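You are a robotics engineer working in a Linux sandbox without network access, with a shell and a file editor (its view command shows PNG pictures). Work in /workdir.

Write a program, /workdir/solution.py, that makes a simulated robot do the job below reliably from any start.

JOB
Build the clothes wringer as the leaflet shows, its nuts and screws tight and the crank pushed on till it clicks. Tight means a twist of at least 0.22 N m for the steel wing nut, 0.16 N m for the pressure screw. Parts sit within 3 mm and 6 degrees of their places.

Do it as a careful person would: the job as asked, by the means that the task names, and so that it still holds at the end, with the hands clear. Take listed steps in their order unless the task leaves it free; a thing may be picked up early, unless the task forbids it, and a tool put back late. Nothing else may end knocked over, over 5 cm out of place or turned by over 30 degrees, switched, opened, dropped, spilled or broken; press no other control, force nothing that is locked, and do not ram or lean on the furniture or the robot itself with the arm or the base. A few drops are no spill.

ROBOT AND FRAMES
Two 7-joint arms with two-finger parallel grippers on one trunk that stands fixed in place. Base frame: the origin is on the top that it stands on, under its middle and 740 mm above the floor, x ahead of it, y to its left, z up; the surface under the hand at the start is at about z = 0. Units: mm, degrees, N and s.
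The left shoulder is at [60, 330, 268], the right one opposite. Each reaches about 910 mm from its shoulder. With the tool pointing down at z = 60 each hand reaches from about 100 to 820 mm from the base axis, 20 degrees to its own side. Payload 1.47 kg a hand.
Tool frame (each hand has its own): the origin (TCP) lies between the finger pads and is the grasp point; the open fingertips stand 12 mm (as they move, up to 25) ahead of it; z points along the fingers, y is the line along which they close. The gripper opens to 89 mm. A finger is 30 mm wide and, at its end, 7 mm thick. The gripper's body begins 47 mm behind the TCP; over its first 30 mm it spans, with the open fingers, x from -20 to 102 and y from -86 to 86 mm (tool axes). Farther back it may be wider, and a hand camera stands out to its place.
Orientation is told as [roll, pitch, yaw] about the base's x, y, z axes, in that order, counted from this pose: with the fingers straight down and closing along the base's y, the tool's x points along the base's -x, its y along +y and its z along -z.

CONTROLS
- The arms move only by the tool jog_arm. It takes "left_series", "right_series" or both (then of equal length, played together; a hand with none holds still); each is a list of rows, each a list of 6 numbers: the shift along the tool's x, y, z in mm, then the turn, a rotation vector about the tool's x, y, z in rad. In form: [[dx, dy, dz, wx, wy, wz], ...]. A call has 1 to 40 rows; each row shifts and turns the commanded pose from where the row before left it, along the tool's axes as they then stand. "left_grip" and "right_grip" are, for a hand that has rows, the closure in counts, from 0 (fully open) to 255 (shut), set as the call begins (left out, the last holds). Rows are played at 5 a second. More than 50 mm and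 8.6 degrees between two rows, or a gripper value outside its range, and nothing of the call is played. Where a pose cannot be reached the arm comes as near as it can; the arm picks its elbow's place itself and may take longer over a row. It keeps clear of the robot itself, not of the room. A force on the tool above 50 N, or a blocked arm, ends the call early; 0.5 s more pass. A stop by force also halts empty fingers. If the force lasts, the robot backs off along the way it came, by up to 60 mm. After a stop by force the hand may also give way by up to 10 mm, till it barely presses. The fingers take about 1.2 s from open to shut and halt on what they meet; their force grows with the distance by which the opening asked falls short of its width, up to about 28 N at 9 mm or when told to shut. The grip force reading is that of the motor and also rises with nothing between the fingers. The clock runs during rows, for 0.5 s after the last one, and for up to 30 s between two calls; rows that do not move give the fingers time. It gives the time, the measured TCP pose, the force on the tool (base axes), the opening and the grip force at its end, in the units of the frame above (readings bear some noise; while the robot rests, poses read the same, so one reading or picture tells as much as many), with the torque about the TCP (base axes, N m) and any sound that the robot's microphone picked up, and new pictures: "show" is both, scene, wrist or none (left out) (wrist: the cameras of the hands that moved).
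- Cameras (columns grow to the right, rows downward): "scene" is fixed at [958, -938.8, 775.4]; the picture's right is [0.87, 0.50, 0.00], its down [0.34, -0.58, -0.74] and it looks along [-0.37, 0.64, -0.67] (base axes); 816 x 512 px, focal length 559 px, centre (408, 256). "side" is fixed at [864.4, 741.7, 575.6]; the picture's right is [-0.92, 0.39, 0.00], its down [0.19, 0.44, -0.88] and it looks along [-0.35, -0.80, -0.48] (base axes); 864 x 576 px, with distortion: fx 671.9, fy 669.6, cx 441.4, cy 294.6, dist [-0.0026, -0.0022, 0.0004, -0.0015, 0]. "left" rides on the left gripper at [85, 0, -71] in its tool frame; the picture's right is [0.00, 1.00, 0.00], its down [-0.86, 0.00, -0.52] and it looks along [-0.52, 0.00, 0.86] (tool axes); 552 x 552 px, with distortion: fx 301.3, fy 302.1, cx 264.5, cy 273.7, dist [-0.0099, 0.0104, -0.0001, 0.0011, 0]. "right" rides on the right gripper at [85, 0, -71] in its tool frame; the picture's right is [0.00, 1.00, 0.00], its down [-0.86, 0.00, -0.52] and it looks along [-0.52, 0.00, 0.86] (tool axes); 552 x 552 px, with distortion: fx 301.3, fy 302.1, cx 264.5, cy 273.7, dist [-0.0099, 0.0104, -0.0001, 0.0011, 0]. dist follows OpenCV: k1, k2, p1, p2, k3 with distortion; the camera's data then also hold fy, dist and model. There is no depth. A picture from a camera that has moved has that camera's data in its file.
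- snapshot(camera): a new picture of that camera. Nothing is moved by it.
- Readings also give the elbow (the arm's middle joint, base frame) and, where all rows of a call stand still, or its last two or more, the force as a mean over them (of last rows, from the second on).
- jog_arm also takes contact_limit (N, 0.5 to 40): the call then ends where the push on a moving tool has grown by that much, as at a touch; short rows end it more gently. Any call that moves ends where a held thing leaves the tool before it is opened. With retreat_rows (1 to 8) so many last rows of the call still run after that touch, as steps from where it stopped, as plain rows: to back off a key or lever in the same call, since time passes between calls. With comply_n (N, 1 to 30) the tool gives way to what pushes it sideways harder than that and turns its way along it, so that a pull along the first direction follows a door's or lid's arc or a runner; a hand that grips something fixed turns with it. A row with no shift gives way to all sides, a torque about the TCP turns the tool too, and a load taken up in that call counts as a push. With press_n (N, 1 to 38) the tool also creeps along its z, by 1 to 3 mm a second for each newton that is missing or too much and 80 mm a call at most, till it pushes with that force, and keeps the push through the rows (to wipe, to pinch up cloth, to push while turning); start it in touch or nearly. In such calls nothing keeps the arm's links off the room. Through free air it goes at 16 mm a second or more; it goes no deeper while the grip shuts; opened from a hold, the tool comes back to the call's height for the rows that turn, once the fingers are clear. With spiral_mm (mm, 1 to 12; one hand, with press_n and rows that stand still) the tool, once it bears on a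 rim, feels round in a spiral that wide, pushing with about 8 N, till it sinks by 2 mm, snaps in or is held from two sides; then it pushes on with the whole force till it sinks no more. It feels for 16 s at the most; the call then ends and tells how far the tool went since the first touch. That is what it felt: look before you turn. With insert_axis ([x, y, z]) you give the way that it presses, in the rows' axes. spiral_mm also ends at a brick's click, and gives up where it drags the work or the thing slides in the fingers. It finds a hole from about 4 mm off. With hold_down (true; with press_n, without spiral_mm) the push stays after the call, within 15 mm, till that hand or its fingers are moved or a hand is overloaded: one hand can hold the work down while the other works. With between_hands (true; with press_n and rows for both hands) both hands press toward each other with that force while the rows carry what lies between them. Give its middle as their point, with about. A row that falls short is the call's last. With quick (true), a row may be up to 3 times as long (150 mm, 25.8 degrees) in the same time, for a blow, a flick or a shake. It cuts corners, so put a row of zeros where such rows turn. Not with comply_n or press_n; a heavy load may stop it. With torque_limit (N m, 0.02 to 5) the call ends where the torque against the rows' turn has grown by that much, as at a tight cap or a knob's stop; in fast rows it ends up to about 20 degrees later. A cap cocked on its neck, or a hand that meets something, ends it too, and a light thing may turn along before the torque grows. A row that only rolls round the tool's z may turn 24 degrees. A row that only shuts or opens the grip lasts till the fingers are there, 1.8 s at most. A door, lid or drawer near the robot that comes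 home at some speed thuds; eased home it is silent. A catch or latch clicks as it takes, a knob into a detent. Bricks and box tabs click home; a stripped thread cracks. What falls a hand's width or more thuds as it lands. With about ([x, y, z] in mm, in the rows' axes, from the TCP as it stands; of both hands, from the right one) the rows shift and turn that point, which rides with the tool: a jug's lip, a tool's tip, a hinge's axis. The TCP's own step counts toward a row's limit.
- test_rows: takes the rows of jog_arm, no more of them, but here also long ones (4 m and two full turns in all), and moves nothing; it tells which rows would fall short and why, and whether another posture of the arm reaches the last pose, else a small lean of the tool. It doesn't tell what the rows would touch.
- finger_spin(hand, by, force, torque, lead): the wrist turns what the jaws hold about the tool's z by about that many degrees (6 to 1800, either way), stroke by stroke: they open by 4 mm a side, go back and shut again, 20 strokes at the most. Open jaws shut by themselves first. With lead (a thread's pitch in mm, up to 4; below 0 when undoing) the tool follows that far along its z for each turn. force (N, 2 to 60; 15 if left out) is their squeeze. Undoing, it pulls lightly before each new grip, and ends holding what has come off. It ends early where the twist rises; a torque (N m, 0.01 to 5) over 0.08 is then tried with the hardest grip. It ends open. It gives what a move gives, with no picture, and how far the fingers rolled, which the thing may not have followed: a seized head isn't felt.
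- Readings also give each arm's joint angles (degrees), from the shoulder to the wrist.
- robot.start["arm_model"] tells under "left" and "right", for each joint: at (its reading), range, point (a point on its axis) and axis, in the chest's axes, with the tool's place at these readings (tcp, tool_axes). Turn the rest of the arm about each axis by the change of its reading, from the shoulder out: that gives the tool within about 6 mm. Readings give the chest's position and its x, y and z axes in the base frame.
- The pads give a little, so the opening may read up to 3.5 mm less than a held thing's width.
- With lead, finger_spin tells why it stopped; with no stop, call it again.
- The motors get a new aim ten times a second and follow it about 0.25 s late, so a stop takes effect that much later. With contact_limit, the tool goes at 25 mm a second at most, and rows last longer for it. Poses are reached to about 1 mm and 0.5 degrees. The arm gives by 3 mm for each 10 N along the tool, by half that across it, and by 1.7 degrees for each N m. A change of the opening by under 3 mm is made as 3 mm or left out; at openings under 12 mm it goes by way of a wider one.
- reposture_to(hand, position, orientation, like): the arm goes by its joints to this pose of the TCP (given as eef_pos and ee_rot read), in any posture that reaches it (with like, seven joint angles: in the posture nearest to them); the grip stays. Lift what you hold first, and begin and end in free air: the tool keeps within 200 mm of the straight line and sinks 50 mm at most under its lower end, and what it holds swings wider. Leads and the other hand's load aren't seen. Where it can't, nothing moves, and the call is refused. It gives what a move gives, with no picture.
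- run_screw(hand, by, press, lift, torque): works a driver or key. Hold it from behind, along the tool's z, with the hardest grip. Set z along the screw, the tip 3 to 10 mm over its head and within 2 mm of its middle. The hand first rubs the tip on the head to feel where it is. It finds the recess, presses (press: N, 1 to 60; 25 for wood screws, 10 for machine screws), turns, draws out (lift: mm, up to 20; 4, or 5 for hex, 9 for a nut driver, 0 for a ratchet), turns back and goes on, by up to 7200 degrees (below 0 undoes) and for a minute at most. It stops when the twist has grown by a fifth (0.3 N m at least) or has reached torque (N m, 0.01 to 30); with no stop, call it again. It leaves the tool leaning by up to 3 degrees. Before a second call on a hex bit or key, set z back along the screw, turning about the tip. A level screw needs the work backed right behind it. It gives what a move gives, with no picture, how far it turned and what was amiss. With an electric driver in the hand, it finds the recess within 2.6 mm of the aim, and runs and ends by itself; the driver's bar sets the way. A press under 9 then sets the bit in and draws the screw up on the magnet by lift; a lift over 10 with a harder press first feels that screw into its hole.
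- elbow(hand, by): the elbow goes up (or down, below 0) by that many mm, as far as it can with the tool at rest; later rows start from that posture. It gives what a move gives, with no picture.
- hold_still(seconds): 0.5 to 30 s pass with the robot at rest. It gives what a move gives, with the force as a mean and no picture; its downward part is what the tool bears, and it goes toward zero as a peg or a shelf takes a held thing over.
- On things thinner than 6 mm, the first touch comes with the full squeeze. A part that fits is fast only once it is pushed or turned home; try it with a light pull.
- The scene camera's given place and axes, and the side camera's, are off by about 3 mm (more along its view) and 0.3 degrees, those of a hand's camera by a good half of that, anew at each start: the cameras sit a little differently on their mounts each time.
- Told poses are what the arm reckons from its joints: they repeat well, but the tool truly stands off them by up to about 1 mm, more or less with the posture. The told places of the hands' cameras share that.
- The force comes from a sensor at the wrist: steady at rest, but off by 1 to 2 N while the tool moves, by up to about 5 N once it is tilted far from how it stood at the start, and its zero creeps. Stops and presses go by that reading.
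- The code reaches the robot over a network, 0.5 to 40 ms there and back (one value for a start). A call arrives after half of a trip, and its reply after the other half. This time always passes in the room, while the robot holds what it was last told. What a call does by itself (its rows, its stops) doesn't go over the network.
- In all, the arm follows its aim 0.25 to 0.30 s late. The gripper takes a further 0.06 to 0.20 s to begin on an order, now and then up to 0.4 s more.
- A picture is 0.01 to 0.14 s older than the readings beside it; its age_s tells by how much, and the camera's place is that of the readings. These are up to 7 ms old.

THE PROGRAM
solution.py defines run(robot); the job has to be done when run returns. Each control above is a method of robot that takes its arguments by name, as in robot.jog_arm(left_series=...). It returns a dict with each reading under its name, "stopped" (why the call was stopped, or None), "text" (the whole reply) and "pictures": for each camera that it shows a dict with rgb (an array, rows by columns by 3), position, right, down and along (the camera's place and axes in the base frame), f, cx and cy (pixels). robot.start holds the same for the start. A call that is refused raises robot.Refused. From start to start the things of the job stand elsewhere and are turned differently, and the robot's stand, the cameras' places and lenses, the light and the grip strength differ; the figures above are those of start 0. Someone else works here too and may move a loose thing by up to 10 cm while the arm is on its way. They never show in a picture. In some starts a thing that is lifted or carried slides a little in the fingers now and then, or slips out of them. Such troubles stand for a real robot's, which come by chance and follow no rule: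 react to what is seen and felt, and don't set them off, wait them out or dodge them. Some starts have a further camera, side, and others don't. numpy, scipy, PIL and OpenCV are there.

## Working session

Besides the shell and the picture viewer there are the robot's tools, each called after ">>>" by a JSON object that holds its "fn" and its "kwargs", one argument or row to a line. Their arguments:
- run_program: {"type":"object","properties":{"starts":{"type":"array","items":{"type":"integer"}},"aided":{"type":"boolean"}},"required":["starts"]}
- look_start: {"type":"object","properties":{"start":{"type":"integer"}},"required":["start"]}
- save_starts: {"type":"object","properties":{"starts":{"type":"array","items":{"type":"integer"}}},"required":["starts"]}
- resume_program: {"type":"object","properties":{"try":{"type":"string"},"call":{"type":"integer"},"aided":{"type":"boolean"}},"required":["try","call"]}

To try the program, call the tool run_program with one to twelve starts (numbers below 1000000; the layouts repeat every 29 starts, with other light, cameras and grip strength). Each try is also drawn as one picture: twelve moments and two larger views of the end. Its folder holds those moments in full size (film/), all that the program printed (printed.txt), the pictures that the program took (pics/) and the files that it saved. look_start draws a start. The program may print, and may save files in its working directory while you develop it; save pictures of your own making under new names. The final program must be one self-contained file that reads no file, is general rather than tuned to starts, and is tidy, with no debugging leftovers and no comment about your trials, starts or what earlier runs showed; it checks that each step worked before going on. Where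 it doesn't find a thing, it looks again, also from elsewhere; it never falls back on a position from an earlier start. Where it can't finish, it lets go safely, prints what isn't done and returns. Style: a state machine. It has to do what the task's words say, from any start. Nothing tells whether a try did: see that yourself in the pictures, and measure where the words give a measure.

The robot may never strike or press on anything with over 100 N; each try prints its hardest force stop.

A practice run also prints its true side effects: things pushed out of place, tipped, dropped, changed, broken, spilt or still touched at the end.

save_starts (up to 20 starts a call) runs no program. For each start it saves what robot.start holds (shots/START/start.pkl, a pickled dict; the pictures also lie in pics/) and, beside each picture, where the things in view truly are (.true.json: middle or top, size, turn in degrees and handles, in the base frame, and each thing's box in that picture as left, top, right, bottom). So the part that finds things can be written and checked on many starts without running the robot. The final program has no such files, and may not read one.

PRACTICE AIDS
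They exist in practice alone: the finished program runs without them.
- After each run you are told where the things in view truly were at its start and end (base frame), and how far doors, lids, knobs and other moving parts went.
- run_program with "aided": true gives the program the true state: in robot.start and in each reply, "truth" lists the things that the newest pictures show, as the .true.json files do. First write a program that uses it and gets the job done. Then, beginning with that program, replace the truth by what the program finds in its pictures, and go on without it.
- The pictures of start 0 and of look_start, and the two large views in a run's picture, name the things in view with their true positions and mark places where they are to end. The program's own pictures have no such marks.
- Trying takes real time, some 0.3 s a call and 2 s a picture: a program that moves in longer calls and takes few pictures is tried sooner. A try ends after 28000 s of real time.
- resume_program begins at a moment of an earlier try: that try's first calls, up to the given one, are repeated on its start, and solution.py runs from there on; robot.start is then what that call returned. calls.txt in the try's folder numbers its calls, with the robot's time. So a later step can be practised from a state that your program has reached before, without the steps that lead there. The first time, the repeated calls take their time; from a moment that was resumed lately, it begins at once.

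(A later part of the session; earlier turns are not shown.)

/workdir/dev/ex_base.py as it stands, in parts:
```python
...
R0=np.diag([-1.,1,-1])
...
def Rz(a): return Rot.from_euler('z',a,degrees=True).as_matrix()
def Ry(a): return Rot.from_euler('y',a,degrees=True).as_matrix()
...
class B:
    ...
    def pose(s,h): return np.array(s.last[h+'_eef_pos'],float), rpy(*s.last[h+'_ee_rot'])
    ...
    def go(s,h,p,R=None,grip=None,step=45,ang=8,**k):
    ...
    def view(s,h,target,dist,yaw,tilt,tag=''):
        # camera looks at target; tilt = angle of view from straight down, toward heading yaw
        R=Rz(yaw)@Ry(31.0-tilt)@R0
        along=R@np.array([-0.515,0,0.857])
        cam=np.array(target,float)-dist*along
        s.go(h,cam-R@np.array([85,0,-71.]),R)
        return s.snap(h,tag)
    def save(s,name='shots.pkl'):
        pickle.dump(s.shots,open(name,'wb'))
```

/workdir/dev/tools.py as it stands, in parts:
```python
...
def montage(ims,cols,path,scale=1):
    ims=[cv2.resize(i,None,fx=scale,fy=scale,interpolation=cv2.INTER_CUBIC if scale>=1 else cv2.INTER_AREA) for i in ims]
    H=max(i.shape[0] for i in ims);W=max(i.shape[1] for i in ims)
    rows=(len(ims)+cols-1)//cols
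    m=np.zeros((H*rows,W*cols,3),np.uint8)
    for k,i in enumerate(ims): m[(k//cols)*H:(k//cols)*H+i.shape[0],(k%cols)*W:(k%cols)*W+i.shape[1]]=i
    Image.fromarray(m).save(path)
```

>>> {"fn": "run_program", "kwargs": {
  "starts": [0],
  "aided": true
}}

```text
start 0: the program ran to its end; ended at 37 s after 33 calls; force stops 0; side effects: none; picture: runs/004_start0/film.png
truly, at the start (base frame, mm): wringer frame middle [462.0, -173.0, 104.0], turned 94.0 degrees; drip pan middle [535.0, 45.0, 14.0], turned -178.0 degrees; plain roller middle [525.0, -376.0, 24.0], turned 90.0 degrees; crank roller middle [525.0, -448.0, 24.0], turned 90.0 degrees; brass bearing middle [640.0, -515.0, 14.0], turned 90.0 degrees; saddle block middle [508.0, -512.0, 18.0], turned -130.0 degrees; coil spring middle [605.0, -167.0, 16.0], turned 88.0 degrees; feed board middle [553.0, -598.0, 21.0], turned 12.0 degrees; brass bearing middle [565.0, -515.0, 14.0], turned 90.0 degrees; saddle block middle [387.0, -511.0, 18.0], turned 114.0 degrees; coil spring middle [665.0, -169.0, 16.0], turned 88.0 degrees; feed board middle [569.0, 269.0, 22.0], turned 178.0 degrees; pressure bar middle [532.0, 114.0, 20.0], turned -178.0 degrees; top beam middle [530.0, 183.0, 22.0], turned -178.0 degrees; steel wing nut middle [661.0, -281.0, 14.0], turned 88.0 degrees; pressure screw middle [603.0, -279.0, 29.0], turned 88.0 degrees
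truly, at the end (base frame, mm): wringer frame middle [462.0, -173.0, 104.0], turned 94.0 degrees; drip pan middle [535.0, 45.0, 14.0], turned -178.0 degrees; plain roller middle [525.0, -376.0, 24.0], turned 90.0 degrees; crank roller middle [525.0, -448.0, 24.0], turned 90.0 degrees; brass bearing middle [640.0, -515.0, 14.0], turned 90.0 degrees; saddle block middle [508.0, -512.0, 18.0], turned -130.0 degrees; coil spring middle [605.0, -167.0, 16.0], turned 88.0 degrees; feed board middle [553.0, -598.0, 21.0], turned 12.0 degrees; brass bearing middle [565.0, -515.0, 14.0], turned 90.0 degrees; saddle block middle [387.0, -511.0, 18.0], turned 114.0 degrees; coil spring middle [665.0, -169.0, 16.0], turned 88.0 degrees; feed board middle [569.0, 269.0, 22.0], turned 178.0 degrees; pressure bar middle [532.0, 114.0, 20.0], turned -178.0 degrees; top beam middle [530.0, 183.0, 22.0], turned -178.0 degrees; steel wing nut middle [661.0, -281.0, 14.0], turned 88.0 degrees; pressure screw middle [603.0, -279.0, 29.0], turned 88.0 degrees
0.4, 8.8, 104.3, 8.8, 97.3, 22.4] F [0.2, -0.1, -0.2] w 88.8 t 10.0
left go [241.6  22.1 268. ] [   0.  -27. -177.] err [-0.1  0.6 -0.3] 0.44 stop None J [22.4, -10.4, 21.9, 120.9, 22.8, 88.8, 41.5] F [0.0, 0.2, 0.4] w 88.8 t 12.4
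left go [245.9 107.1 268. ] [   0.  -27. -177.] err [-0.6 -1.   0.5] 0.41 stop None J [18.7, -20.4, 14.9, 129.6, 20.5, 93.3, 31.7] F [0.1, -0.1, 0.1] w 88.8 t 14.3
left go [250.6 202.1 268. ] [   0.  -27. -177.] err [-0.4  1.4 -0.9] 0.26 stop None J [13.9, -28.7, 6.1, 136.4, 12.9, 97.4, 20.6] F [0.1, 0.0, -0.1] w 88.8 t 15.5
left go [255.1 292.1 268. ] [   0.  -27. -177.] err [-0.  -0.5  0.4] 0.37 stop None J [8.9, -31.9, -2.6, 138.3, 3.5, 100.1, 10.0] F [0.1, -0.1, -0.1] w 88.8 t 16.5
left go [440. 200. 260.] [   0.3  -26.9 -176.9] err [-1.1 -0.3 -0.2] 0.37 stop None J [12.1, 7.1, 2.1, 102.0, 7.5, 96.6, 16.6] F [0.3, -0.2, 0.2] w 88.8 t 18.9
left go [271.3  21.7 201.9] [   0.  -21. -177.] err [0.8 0.7 0.2] 0.29 stop None J [27.1, -6.5, 18.4, 127.5, 18.3, 74.0, 40.3] F [0.2, 0.1, 0.3] w 88.8 t 21.5
left go [275.5 106.7 201.9] [   0.  -21. -177.] err [-0.2 -0.6  0.4] 0.32 stop None J [22.9, -16.4, 12.6, 136.7, 16.5, 77.2, 31.1] F [0.0, -0.1, 0.3] w 88.8 t 23.4
left go [280.3 201.7 201.9] [   0.  -21. -177.] err [-1.   0.2  0.1] 0.41 stop None J [19.3, -25.6, 2.7, 144.4, 9.8, 80.3, 21.4] F [0.4, 0.1, 0.0] w 88.8 t 24.6
left go [284.8 291.7 201.9] [   0.  -21. -177.] err [ 0.1 -0.3 -0.1] 0.49 stop None J [12.4, -29.0, -5.8, 146.6, 1.5, 82.9, 10.8] F [0.2, 0.0, 0.5] w 88.8 t 25.6
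left go [440. 200. 260.] [   0.3  -21.  -176.7] err [-0.9  0.2 -0.5] 0.3 stop None J [16.2, 2.3, -1.3, 107.5, 6.4, 90.3, 17.1] F [-0.1, -0.1, -0.1] w 88.8 t 28.0
left go [300.3  61.1 131.5] [   0.  -11. -177.] err [ 0.4  0.3 -0. ] 0.31 stop None J [29.2, -7.3, 14.5, 140.6, 12.1, 54.8, 38.5] F [0.0, 0.1, 0.1] w 88.8 t 30.6
left go [302.6 106.1 131.5] [   0.  -11. -177.] err [-0.1 -0.3  0.4] 0.2 stop None J [26.8, -12.8, 11.4, 146.0, 12.0, 55.4, 33.3] F [0.2, 0.1, 0.2] w 88.8 t 31.4
left go [307.3 201.1 131.5] [   0.  -11. -177.] err [-0.1 -1.2  0.2] 0.36 stop None J [20.5, -21.5, 3.9, 153.6, 7.3, 58.3, 22.5] F [0.2, 0.0, 0.0] w 88.8 t 33.5
left go [311.8 291.1 131.5] [   0.  -11. -177.] err [-0.3  1.6 -0. ] 0.32 stop None J [12.0, -26.8, -5.1, 157.6, -0.3, 59.7, 10.9] F [0.1, -0.3, 0.3] w 88.8 t 34.7
left go [440. 200. 260.] [   0.   -10.7 -176.9] err [-0.2 -0.3 -0.1] 0.24 stop None J [16.3, -5.9, 0.6, 116.7, 3.6, 79.4, 18.9] F [-0.1, 0.0, 0.3] w 88.8 t 37.1
```

```bash
cd /workdir/dev; python3 -c "
from tools import *
S=pickle.load(open('../runs/004_start0/shots.pkl','rb'))
ims=[s['pic']['rgb'][::-1,::-1].copy() for s in S]
print(len(ims))
montage([i[100:] for i in ims[1:5]],2,'../pics/m.png',1.6)
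montage([i[100:] for i in ims[5:9]],2,'../pics/m2.png',1.6)
montage([i[100:] for i in ims[9:13]],2,'../pics/m3.png',1.6)
"
```

```text
13
```

View /workdir/pics/m2.png

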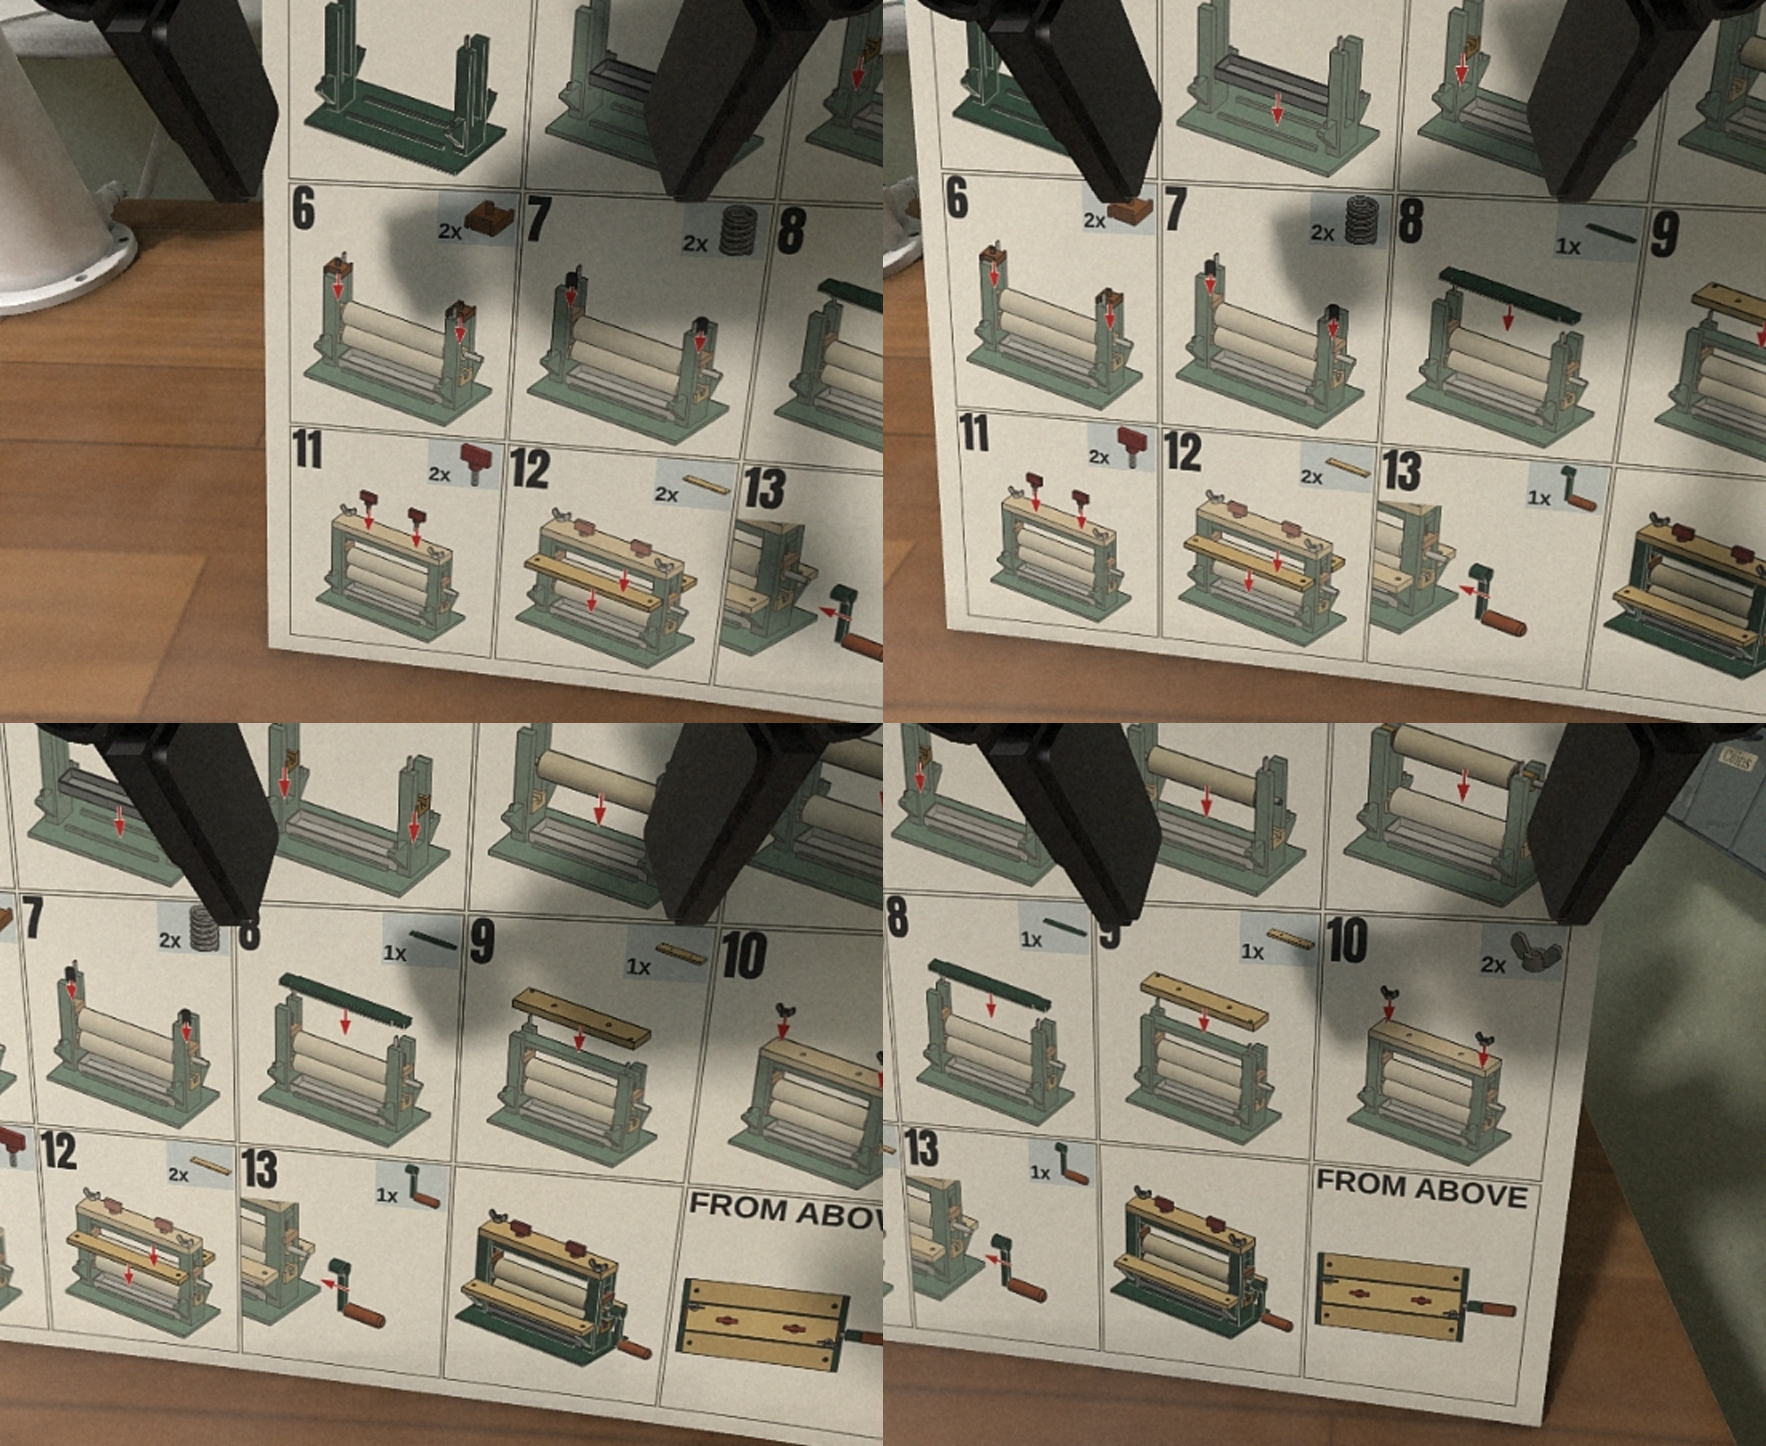

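```bash
cd /workdir; cat > dev/ex1.py <<'E'
def run(robot):
    b=B(robot)
    b.go('left',[420,330,380])
    F=np.array([462,-173,0.]); ex=Rz(94)@[1,0,0]; ey=Rz(94)@[0,1,0]
    def up(h):
        p,R=b.pose(h); p[2]=max(p[2],300); b.go(h,p)
    def v(h,t,d,yaw,tilt,tag):
        R=Rz(yaw)@Ry(31.0-tilt)@R0
        along=R@np.array([-0.515,0,0.857]); cam=np.array(t,float)-d*along; p=cam-R@np.array([85,0,-71.])
        q,_=b.pose(h)
        if np.linalg.norm(q-p)>1:
            if tag.startswith('f'):
                up(h); b.go(h,[p[0],p[1],max(p[2],300)],R)
        b.view(h,t,d,yaw,tilt,tag)
    h='right'
    v(h,F+[0,0,60],380,4,20,'f_all0')
    v(h,F+[0,0,60],380,4,0,'f_top0')
    v(h,F-120*ex+[0,0,170],200,4,10,'f_postR_top')
    v(h,F+120*ex+[0,0,170],200,4,10,'f_postL_top')
    v(h,F+[0,0,90],330,4,55,'f_side')
    v(h,F-120*ex+[0,0,90],230,4,55,'f_sideR')
    v(h,F+[0,0,60],380,94,20,'f_all90')
    v(h,F-120*ex+[0,0,100],260,94,60,'f_endR')
    v(h,F-120*ex+[0,0,70],220,94,50,'f_endR2')
    v(h,F+120*ex+[0,0,90],220,94,45,'f_inL')
    v(h,F-120*ex+[0,0,170],200,94,10,'f_postR_top90')
    v(h,F+[0,0,60],380,184,20,'f_all180')
    v(h,F-120*ex+[0,0,90],230,184,50,'f_sideR180')
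    v(h,F+120*ex+[0,0,90],230,184,50,'f_sideL180')
    up(h)
    # small tray
    v(h,[635,-260,20],170,180,35,'f_nuts180')
    v(h,[635,-170,20],170,180,35,'p_springs180')
    v(h,[635,-85,20],170,180,35,'p_crank180')
    v(h,[635,-85,20],170,90,45,'f_crank90')
    v(h,[635,-85,20],170,90,5,'p_crank90top')
    v(h,[635,-170,20],170,90,30,'p_springs90')
    v(h,[635,-260,20],170,90,30,'p_nuts90')
    v(h,[635,-260,20],170,90,0,'p_nuts90top')
    v(h,[600,-515,14],160,90,45,'f_bear90')
    v(h,[600,-515,14],160,90,5,'p_bear90top')
    v(h,[508,-512,18],160,90,45,'p_sad90')
    v(h,[508,-512,18],160,90,5,'p_sad90top')
    v(h,[400,-430,24],170,90,25,'p_rollA')
    v(h,[650,-430,24],170,90,25,'p_rollB')
    v(h,[660,-430,24],160,170,50,'p_rollBend')
    v(h,[600,-515,14],160,170,45,'p_bear180')
    v(h,[525,-480,20],350,90,10,'f_trayR')
    v(h,[400,-430,24],160,0,50,'f_rollAend')
    v(h,[550,-598,20],200,0,35,'p_board')
    up(h); b.go(h,[403,-560,380])
    h='left'
    v(h,[535,150,20],350,0,10,'f_trayL')
    v(h,[535,150,20],300,90,30,'f_trayL90')
    v(h,[440,100,20],170,90,20,'p_endsA')
    v(h,[630,100,20],170,90,20,'p_endsB')
    v(h,[630,200,20],170,90,20,'p_endsC')
    v(h,[630,100,20],170,180,45,'p_endsD')
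    v(h,[635,-85,20],170,268,50,'f_crank270')
    v(h,F+120*ex+[0,0,100],260,274,60,'f_endL')
    b.save()
E
cat dev/ex_base.py dev/ex1.py > solution.py
```

```text
(no output)
```

>>> {"fn": "run_program", "kwargs": {
  "starts": [0],
  "aided": true
}}

```text
start 0: the program ran to its end; ended at 145 s after 132 calls; force stops 0; side effects: none; picture: runs/005_start0/film.png
truly, at the start (base frame, mm): wringer frame middle [462.0, -173.0, 104.0], turned 94.0 degrees; drip pan middle [535.0, 45.0, 14.0], turned -178.0 degrees; plain roller middle [525.0, -376.0, 24.0], turned 90.0 degrees; crank roller middle [525.0, -448.0, 24.0], turned 90.0 degrees; brass bearing middle [640.0, -515.0, 14.0], turned 90.0 degrees; saddle block middle [508.0, -512.0, 18.0], turned -130.0 degrees; coil spring middle [605.0, -167.0, 16.0], turned 88.0 degrees; feed board middle [553.0, -598.0, 21.0], turned 12.0 degrees; brass bearing middle [565.0, -515.0, 14.0], turned 90.0 degrees; saddle block middle [387.0, -511.0, 18.0], turned 114.0 degrees; coil spring middle [665.0, -169.0, 16.0], turned 88.0 degrees; feed board middle [569.0, 269.0, 22.0], turned 178.0 degrees; pressure bar middle [532.0, 114.0, 20.0], turned -178.0 degrees; top beam middle [530.0, 183.0, 22.0], turned -178.0 degrees; steel wing nut middle [661.0, -281.0, 14.0], turned 88.0 degrees; pressure screw middle [603.0, -279.0, 29.0], turned 88.0 degrees
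truly, at the end (base frame, mm): wringer frame middle [462.0, -173.0, 104.0], turned 94.0 degrees; drip pan middle [535.0, 45.0, 14.0], turned -178.0 degrees; plain roller middle [525.0, -376.0, 24.0], turned 90.0 degrees; crank roller middle [525.0, -448.0, 24.0], turned 90.0 degrees; brass bearing middle [640.0, -515.0, 14.0], turned 90.0 degrees; saddle block middle [508.0, -512.0, 18.0], turned -130.0 degrees; coil spring middle [605.0, -167.0, 16.0], turned 88.0 degrees; feed board middle [553.0, -598.0, 21.0], turned 12.0 degrees; brass bearing middle [591.0, -531.0, 14.0], turned 90.0 degrees; saddle block middle [387.0, -511.0, 18.0], turned 114.0 degrees; coil spring middle [665.0, -169.0, 16.0], turned 88.0 degrees; feed board middle [569.0, 269.0, 22.0], turned 178.0 degrees; pressure bar middle [532.0, 114.0, 20.0], turned -178.0 degrees; top beam middle [530.0, 183.0, 22.0], turned -178.0 degrees; steel wing nut middle [661.0, -281.0, 14.0], turned 88.0 degrees; pressure screw middle [603.0, -279.0, 29.0], turned 88.0 degrees
-11.7, 113.5, -4.4, 88.6, -175.3] F [-0.2, -0.5, -0.2] w 88.8 t 117.2
left go [528.1 150.  300. ] [ 0. 21.  0.] err [-0.3  0.7  0.9] 0.14 stop None J [21.0, 23.4, -4.7, 72.7, 8.0, 104.2, -163.0] F [-0.3, -0.5, -0.3] w 88.8 t 119.6
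left go [528.1 150.  267.9] [ 0. 21.  0.] err [-0.3  1.  -1.1] 0.21 stop None J [21.0, 23.0, -4.3, 78.8, 7.6, 98.5, -163.4] F [-0.1, -0.1, -1.0] w 88.8 t 120.5
left go [527.8 151.  300. ] [ 0.2 21.1  0.1] err [-0.1 -0.6  0.3] 0.22 stop None J [20.7, 23.3, -3.9, 72.8, 7.5, 103.9, -162.7] F [0.0, -0.2, -0.6] w 88.8 t 121.3
left go [535.   83.8 300. ] [ 0.  1. 90.] err [0.  0.3 1.1] 0.38 stop None J [34.2, 10.6, -8.2, 92.2, 2.6, 76.7, -64.0] F [0.0, -0.3, -0.2] w 88.8 t 124.3
left go [535.   83.8 207.3] [ 0.  1. 90.] err [-0.3 -0.4 -0.9] 0.33 stop None J [37.0, 13.3, -11.0, 104.3, 4.0, 62.2, -65.8] F [-0.3, -0.4, -0.4] w 88.8 t 125.5
left go [440.  111.7  93.8] [ 0. 11. 90.] err [-0.2  1.1 -0. ] 0.22 stop None J [35.1, 3.9, -8.3, 138.4, 18.4, 34.2, -78.0] F [-0.1, -0.4, -0.4] w 88.8 t 127.0
left go [630.  111.7  93.8] [ 0. 11. 90.] err [ 1.1 -1.4  0.3] 0.36 stop None J [26.7, 33.9, -10.7, 94.2, 21.0, 51.2, -85.0] F [-0.3, -0.1, 0.0] w 88.8 t 128.6
left go [630.  211.7  93.8] [ 0. 11. 90.] err [-0.7 -0.1 -0.4] 0.33 stop None J [18.0, 29.4, -11.2, 101.3, 21.9, 50.1, -96.0] F [-0.6, -0.6, 0.0] w 88.8 t 129.8
left go [650.5 100.   91.9] [  0. -14. 180.] err [-0.3  1.1 -0.5] 0.44 stop None J [32.3, 56.5, -25.2, 56.0, 24.1, 85.3, 10.2] F [0.2, 0.1, -0.2] w 88.8 t 132.8
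left go [650.2 101.1 300. ] [  -0.4  -14.  -179.7] err [ -1.9   0.  -73.1] 0.58 stop None J [22.4, 59.8, -13.1, 24.6, 15.3, 109.2, 17.8] F [-0.1, -0.3, -0.3] w 88.8 t 134.7
left go [635.9 -58.3 300. ] [  0. -19. -92.] err [  9.4 146.2 -67.6] 80.89 stop None J [19.6, 56.9, 0.6, 28.7, 6.1, 106.3, 28.3] F [-0.3, -0.1, -0.3] w 88.8 t 135.7
left go [635.9 -58.3  89.8] [  0. -19. -92.] err [-0.7  0.6 -0.1] 0.22 stop None J [31.8, 46.7, -3.5, 74.9, 24.9, 52.1, 103.3] F [-0.4, 0.0, 0.0] w 88.8 t 138.4
left go [635.2 -57.7 300. ] [ -0.2 -19.1 -91.9] err [-0.4 -1.8 -1.1] 0.3 stop None J [30.5, 43.0, -4.6, 47.4, 20.7, 81.9, 113.6] F [-0.2, -0.1, -0.4] w 88.8 t 140.9
left go [445.5  62.8 300. ] [  0. -29. -86.] err [-0.9 -0.3 -0.5] 0.43 stop None J [30.5, -13.3, -5.4, 125.8, 29.0, 55.7, 105.3] F [-0.5, -0.5, 0.0] w 88.8 t 142.7
left go [445.5  62.8 209.1] [  0. -29. -86.] err [0.3 0.2 1.6] 0.28 stop None J [31.3, -7.4, -5.1, 133.9, 35.8, 44.1, 95.8] F [-0.2, -0.3, -0.2] w 88.8 t 144.7
```

```bash
cd /workdir/dev; python3 -c "
from tools import *
S=pickle.load(open('../runs/005_start0/shots.pkl','rb'))
print([(i,s['tag']) for i,s in enumerate(S)])
ims=[s['pic']['rgb'][::-1,::-1].copy()[90:] for s in S]
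montage([ims[i] for i in (0,1,4,5,6,7)],3,'../pics/m.png',1.2)
montage([ims[i] for i in (2,3,8,9,10,12)],3,'../pics/m2.png',1.2)
"
```

```text
[(0, 'f_all0'), (1, 'f_top0'), (2, 'f_postR_top'), (3, 'f_postL_top'), (4, 'f_side'), (5, 'f_sideR'), (6, 'f_all90'), (7, 'f_endR'), (8, 'f_endR2'), (9, 'f_inL'), (10, 'f_postR_top90'), (11, 'f_all180'), (12, 'f_sideR180'), (13, 'f_sideL180'), (14, 'f_nuts180'), (15, 'p_springs180'), (16, 'p_crank180'), (17, 'f_crank90'), (18, 'p_crank90top'), (19, 'p_springs90'), (20, 'p_nuts90'), (21, 'p_nuts90top'), (22, 'f_bear90'), (23, 'p_bear90top'), (24, 'p_sad90'), (25, 'p_sad90top'), (26, 'p_rollA'), (27, 'p_rollB'), (28, 'p_rollBend'), (29, 'p_bear180'), (30, 'f_trayR'), (31, 'f_rollAend'), (32, 'p_board'), (33, 'f_trayL'), (34, 'f_trayL90'), (35, 'p_endsA'), (36, 'p_endsB'), (37, 'p_endsC'), (38, 'p_endsD'), (39, 'f_crank270'), (40, 'f_endL')]
```

View /workdir/pics/m.png

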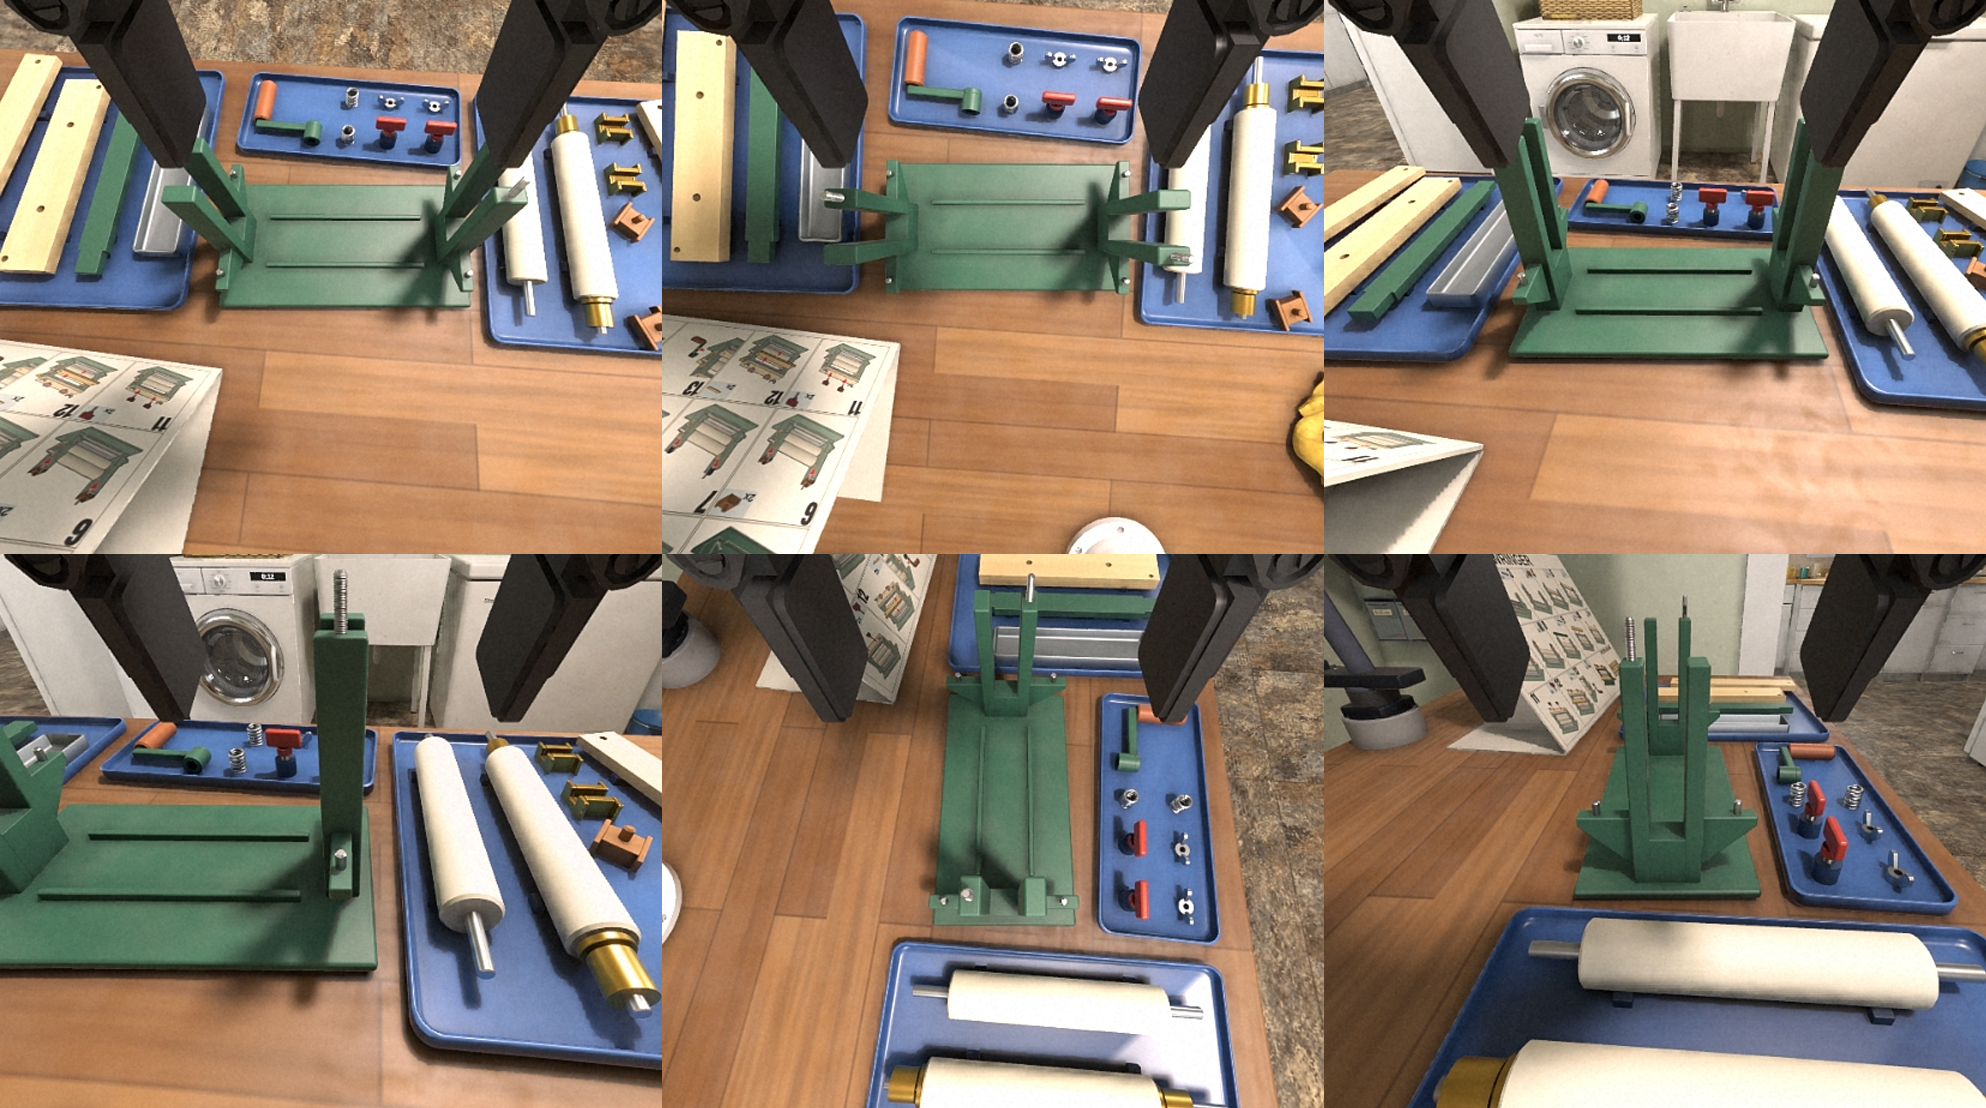

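View /workdir/pics/m2.png

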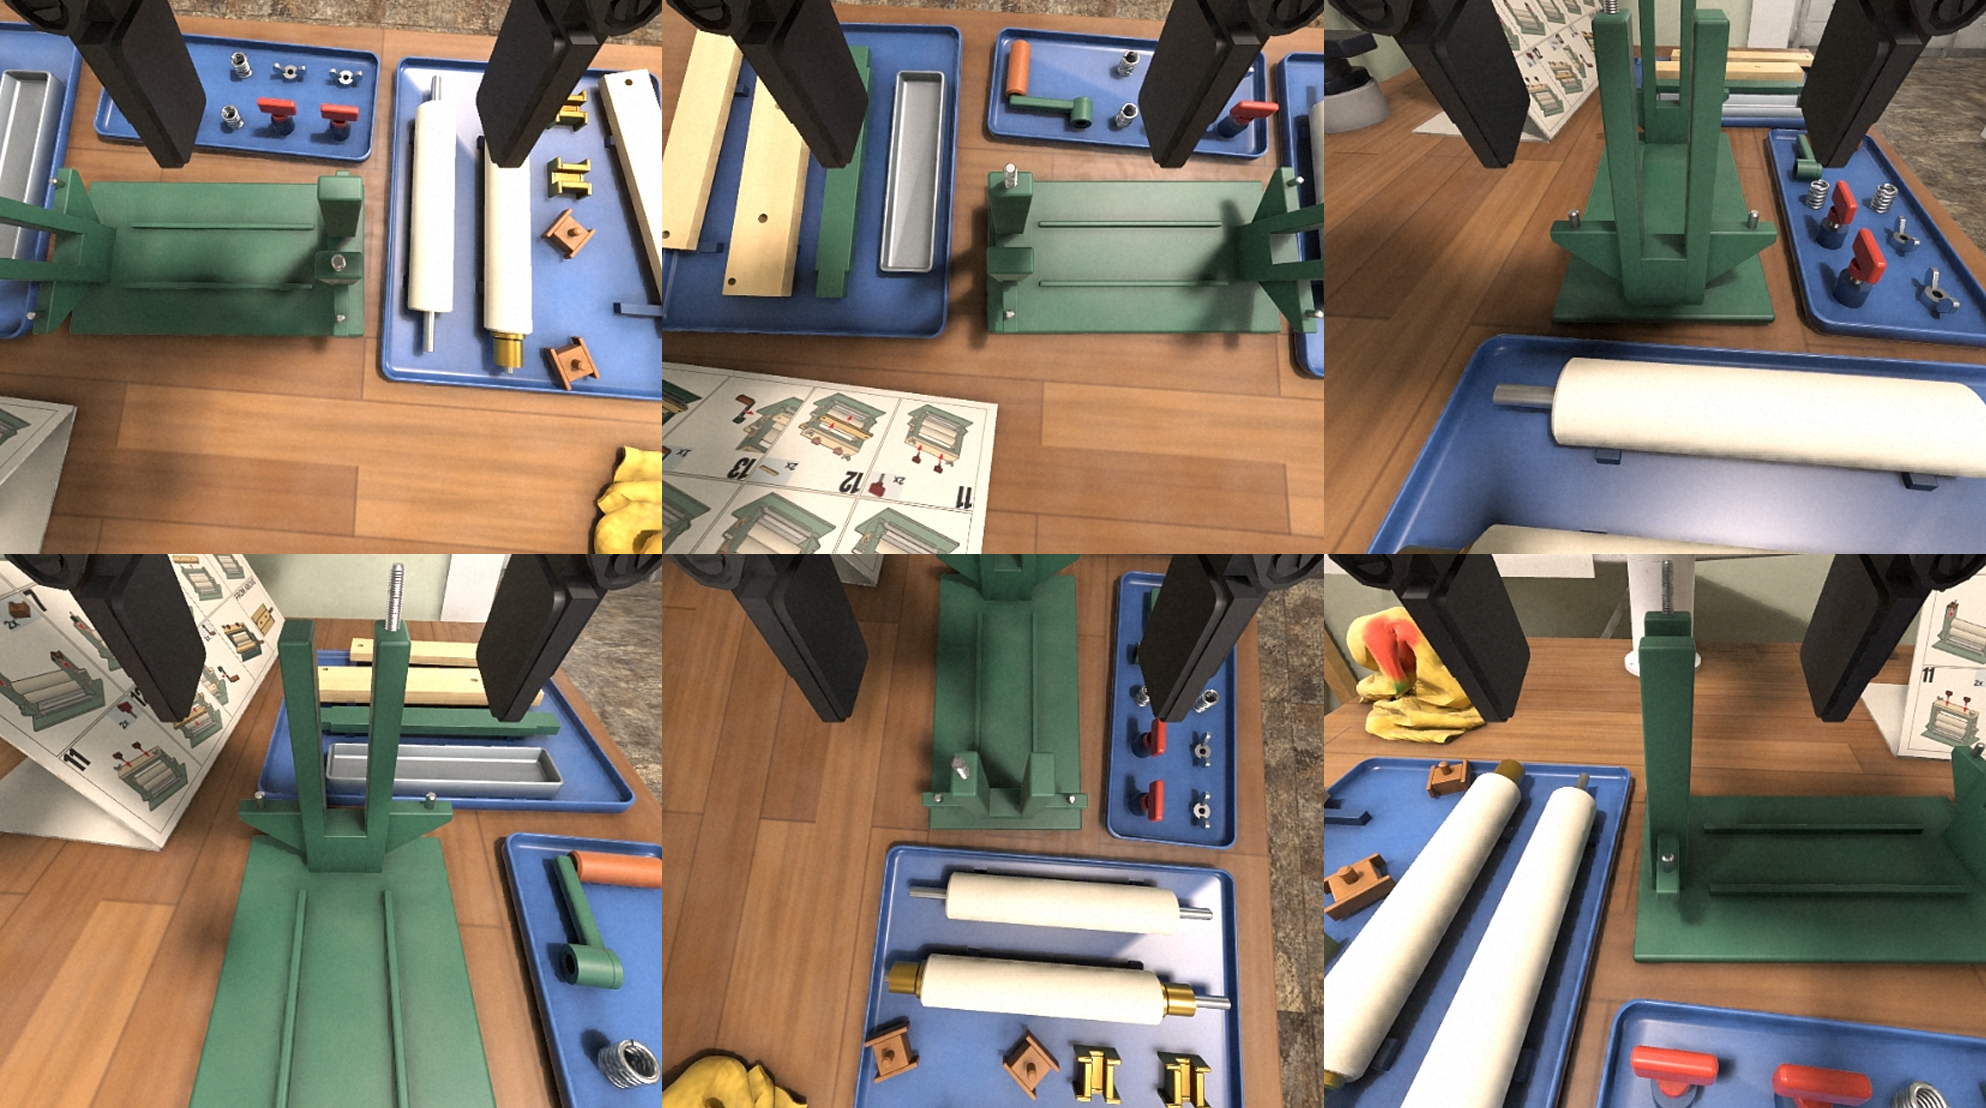

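```bash
cd /workdir/dev; python3 -c "
from tools import *
S=pickle.load(open('../runs/005_start0/shots.pkl','rb'))
ims=[s['pic']['rgb'][::-1,::-1].copy()[170:390,130:440] for s in S]
montage([ims[i] for i in (14,16,17,18,19,20,21,39,15)],3,'../pics/m.png',2)
montage([ims[i] for i in (22,23,24,25,26,27,28,29,31)],3,'../pics/m2.png',2)
"
```

```text
(no output)
```

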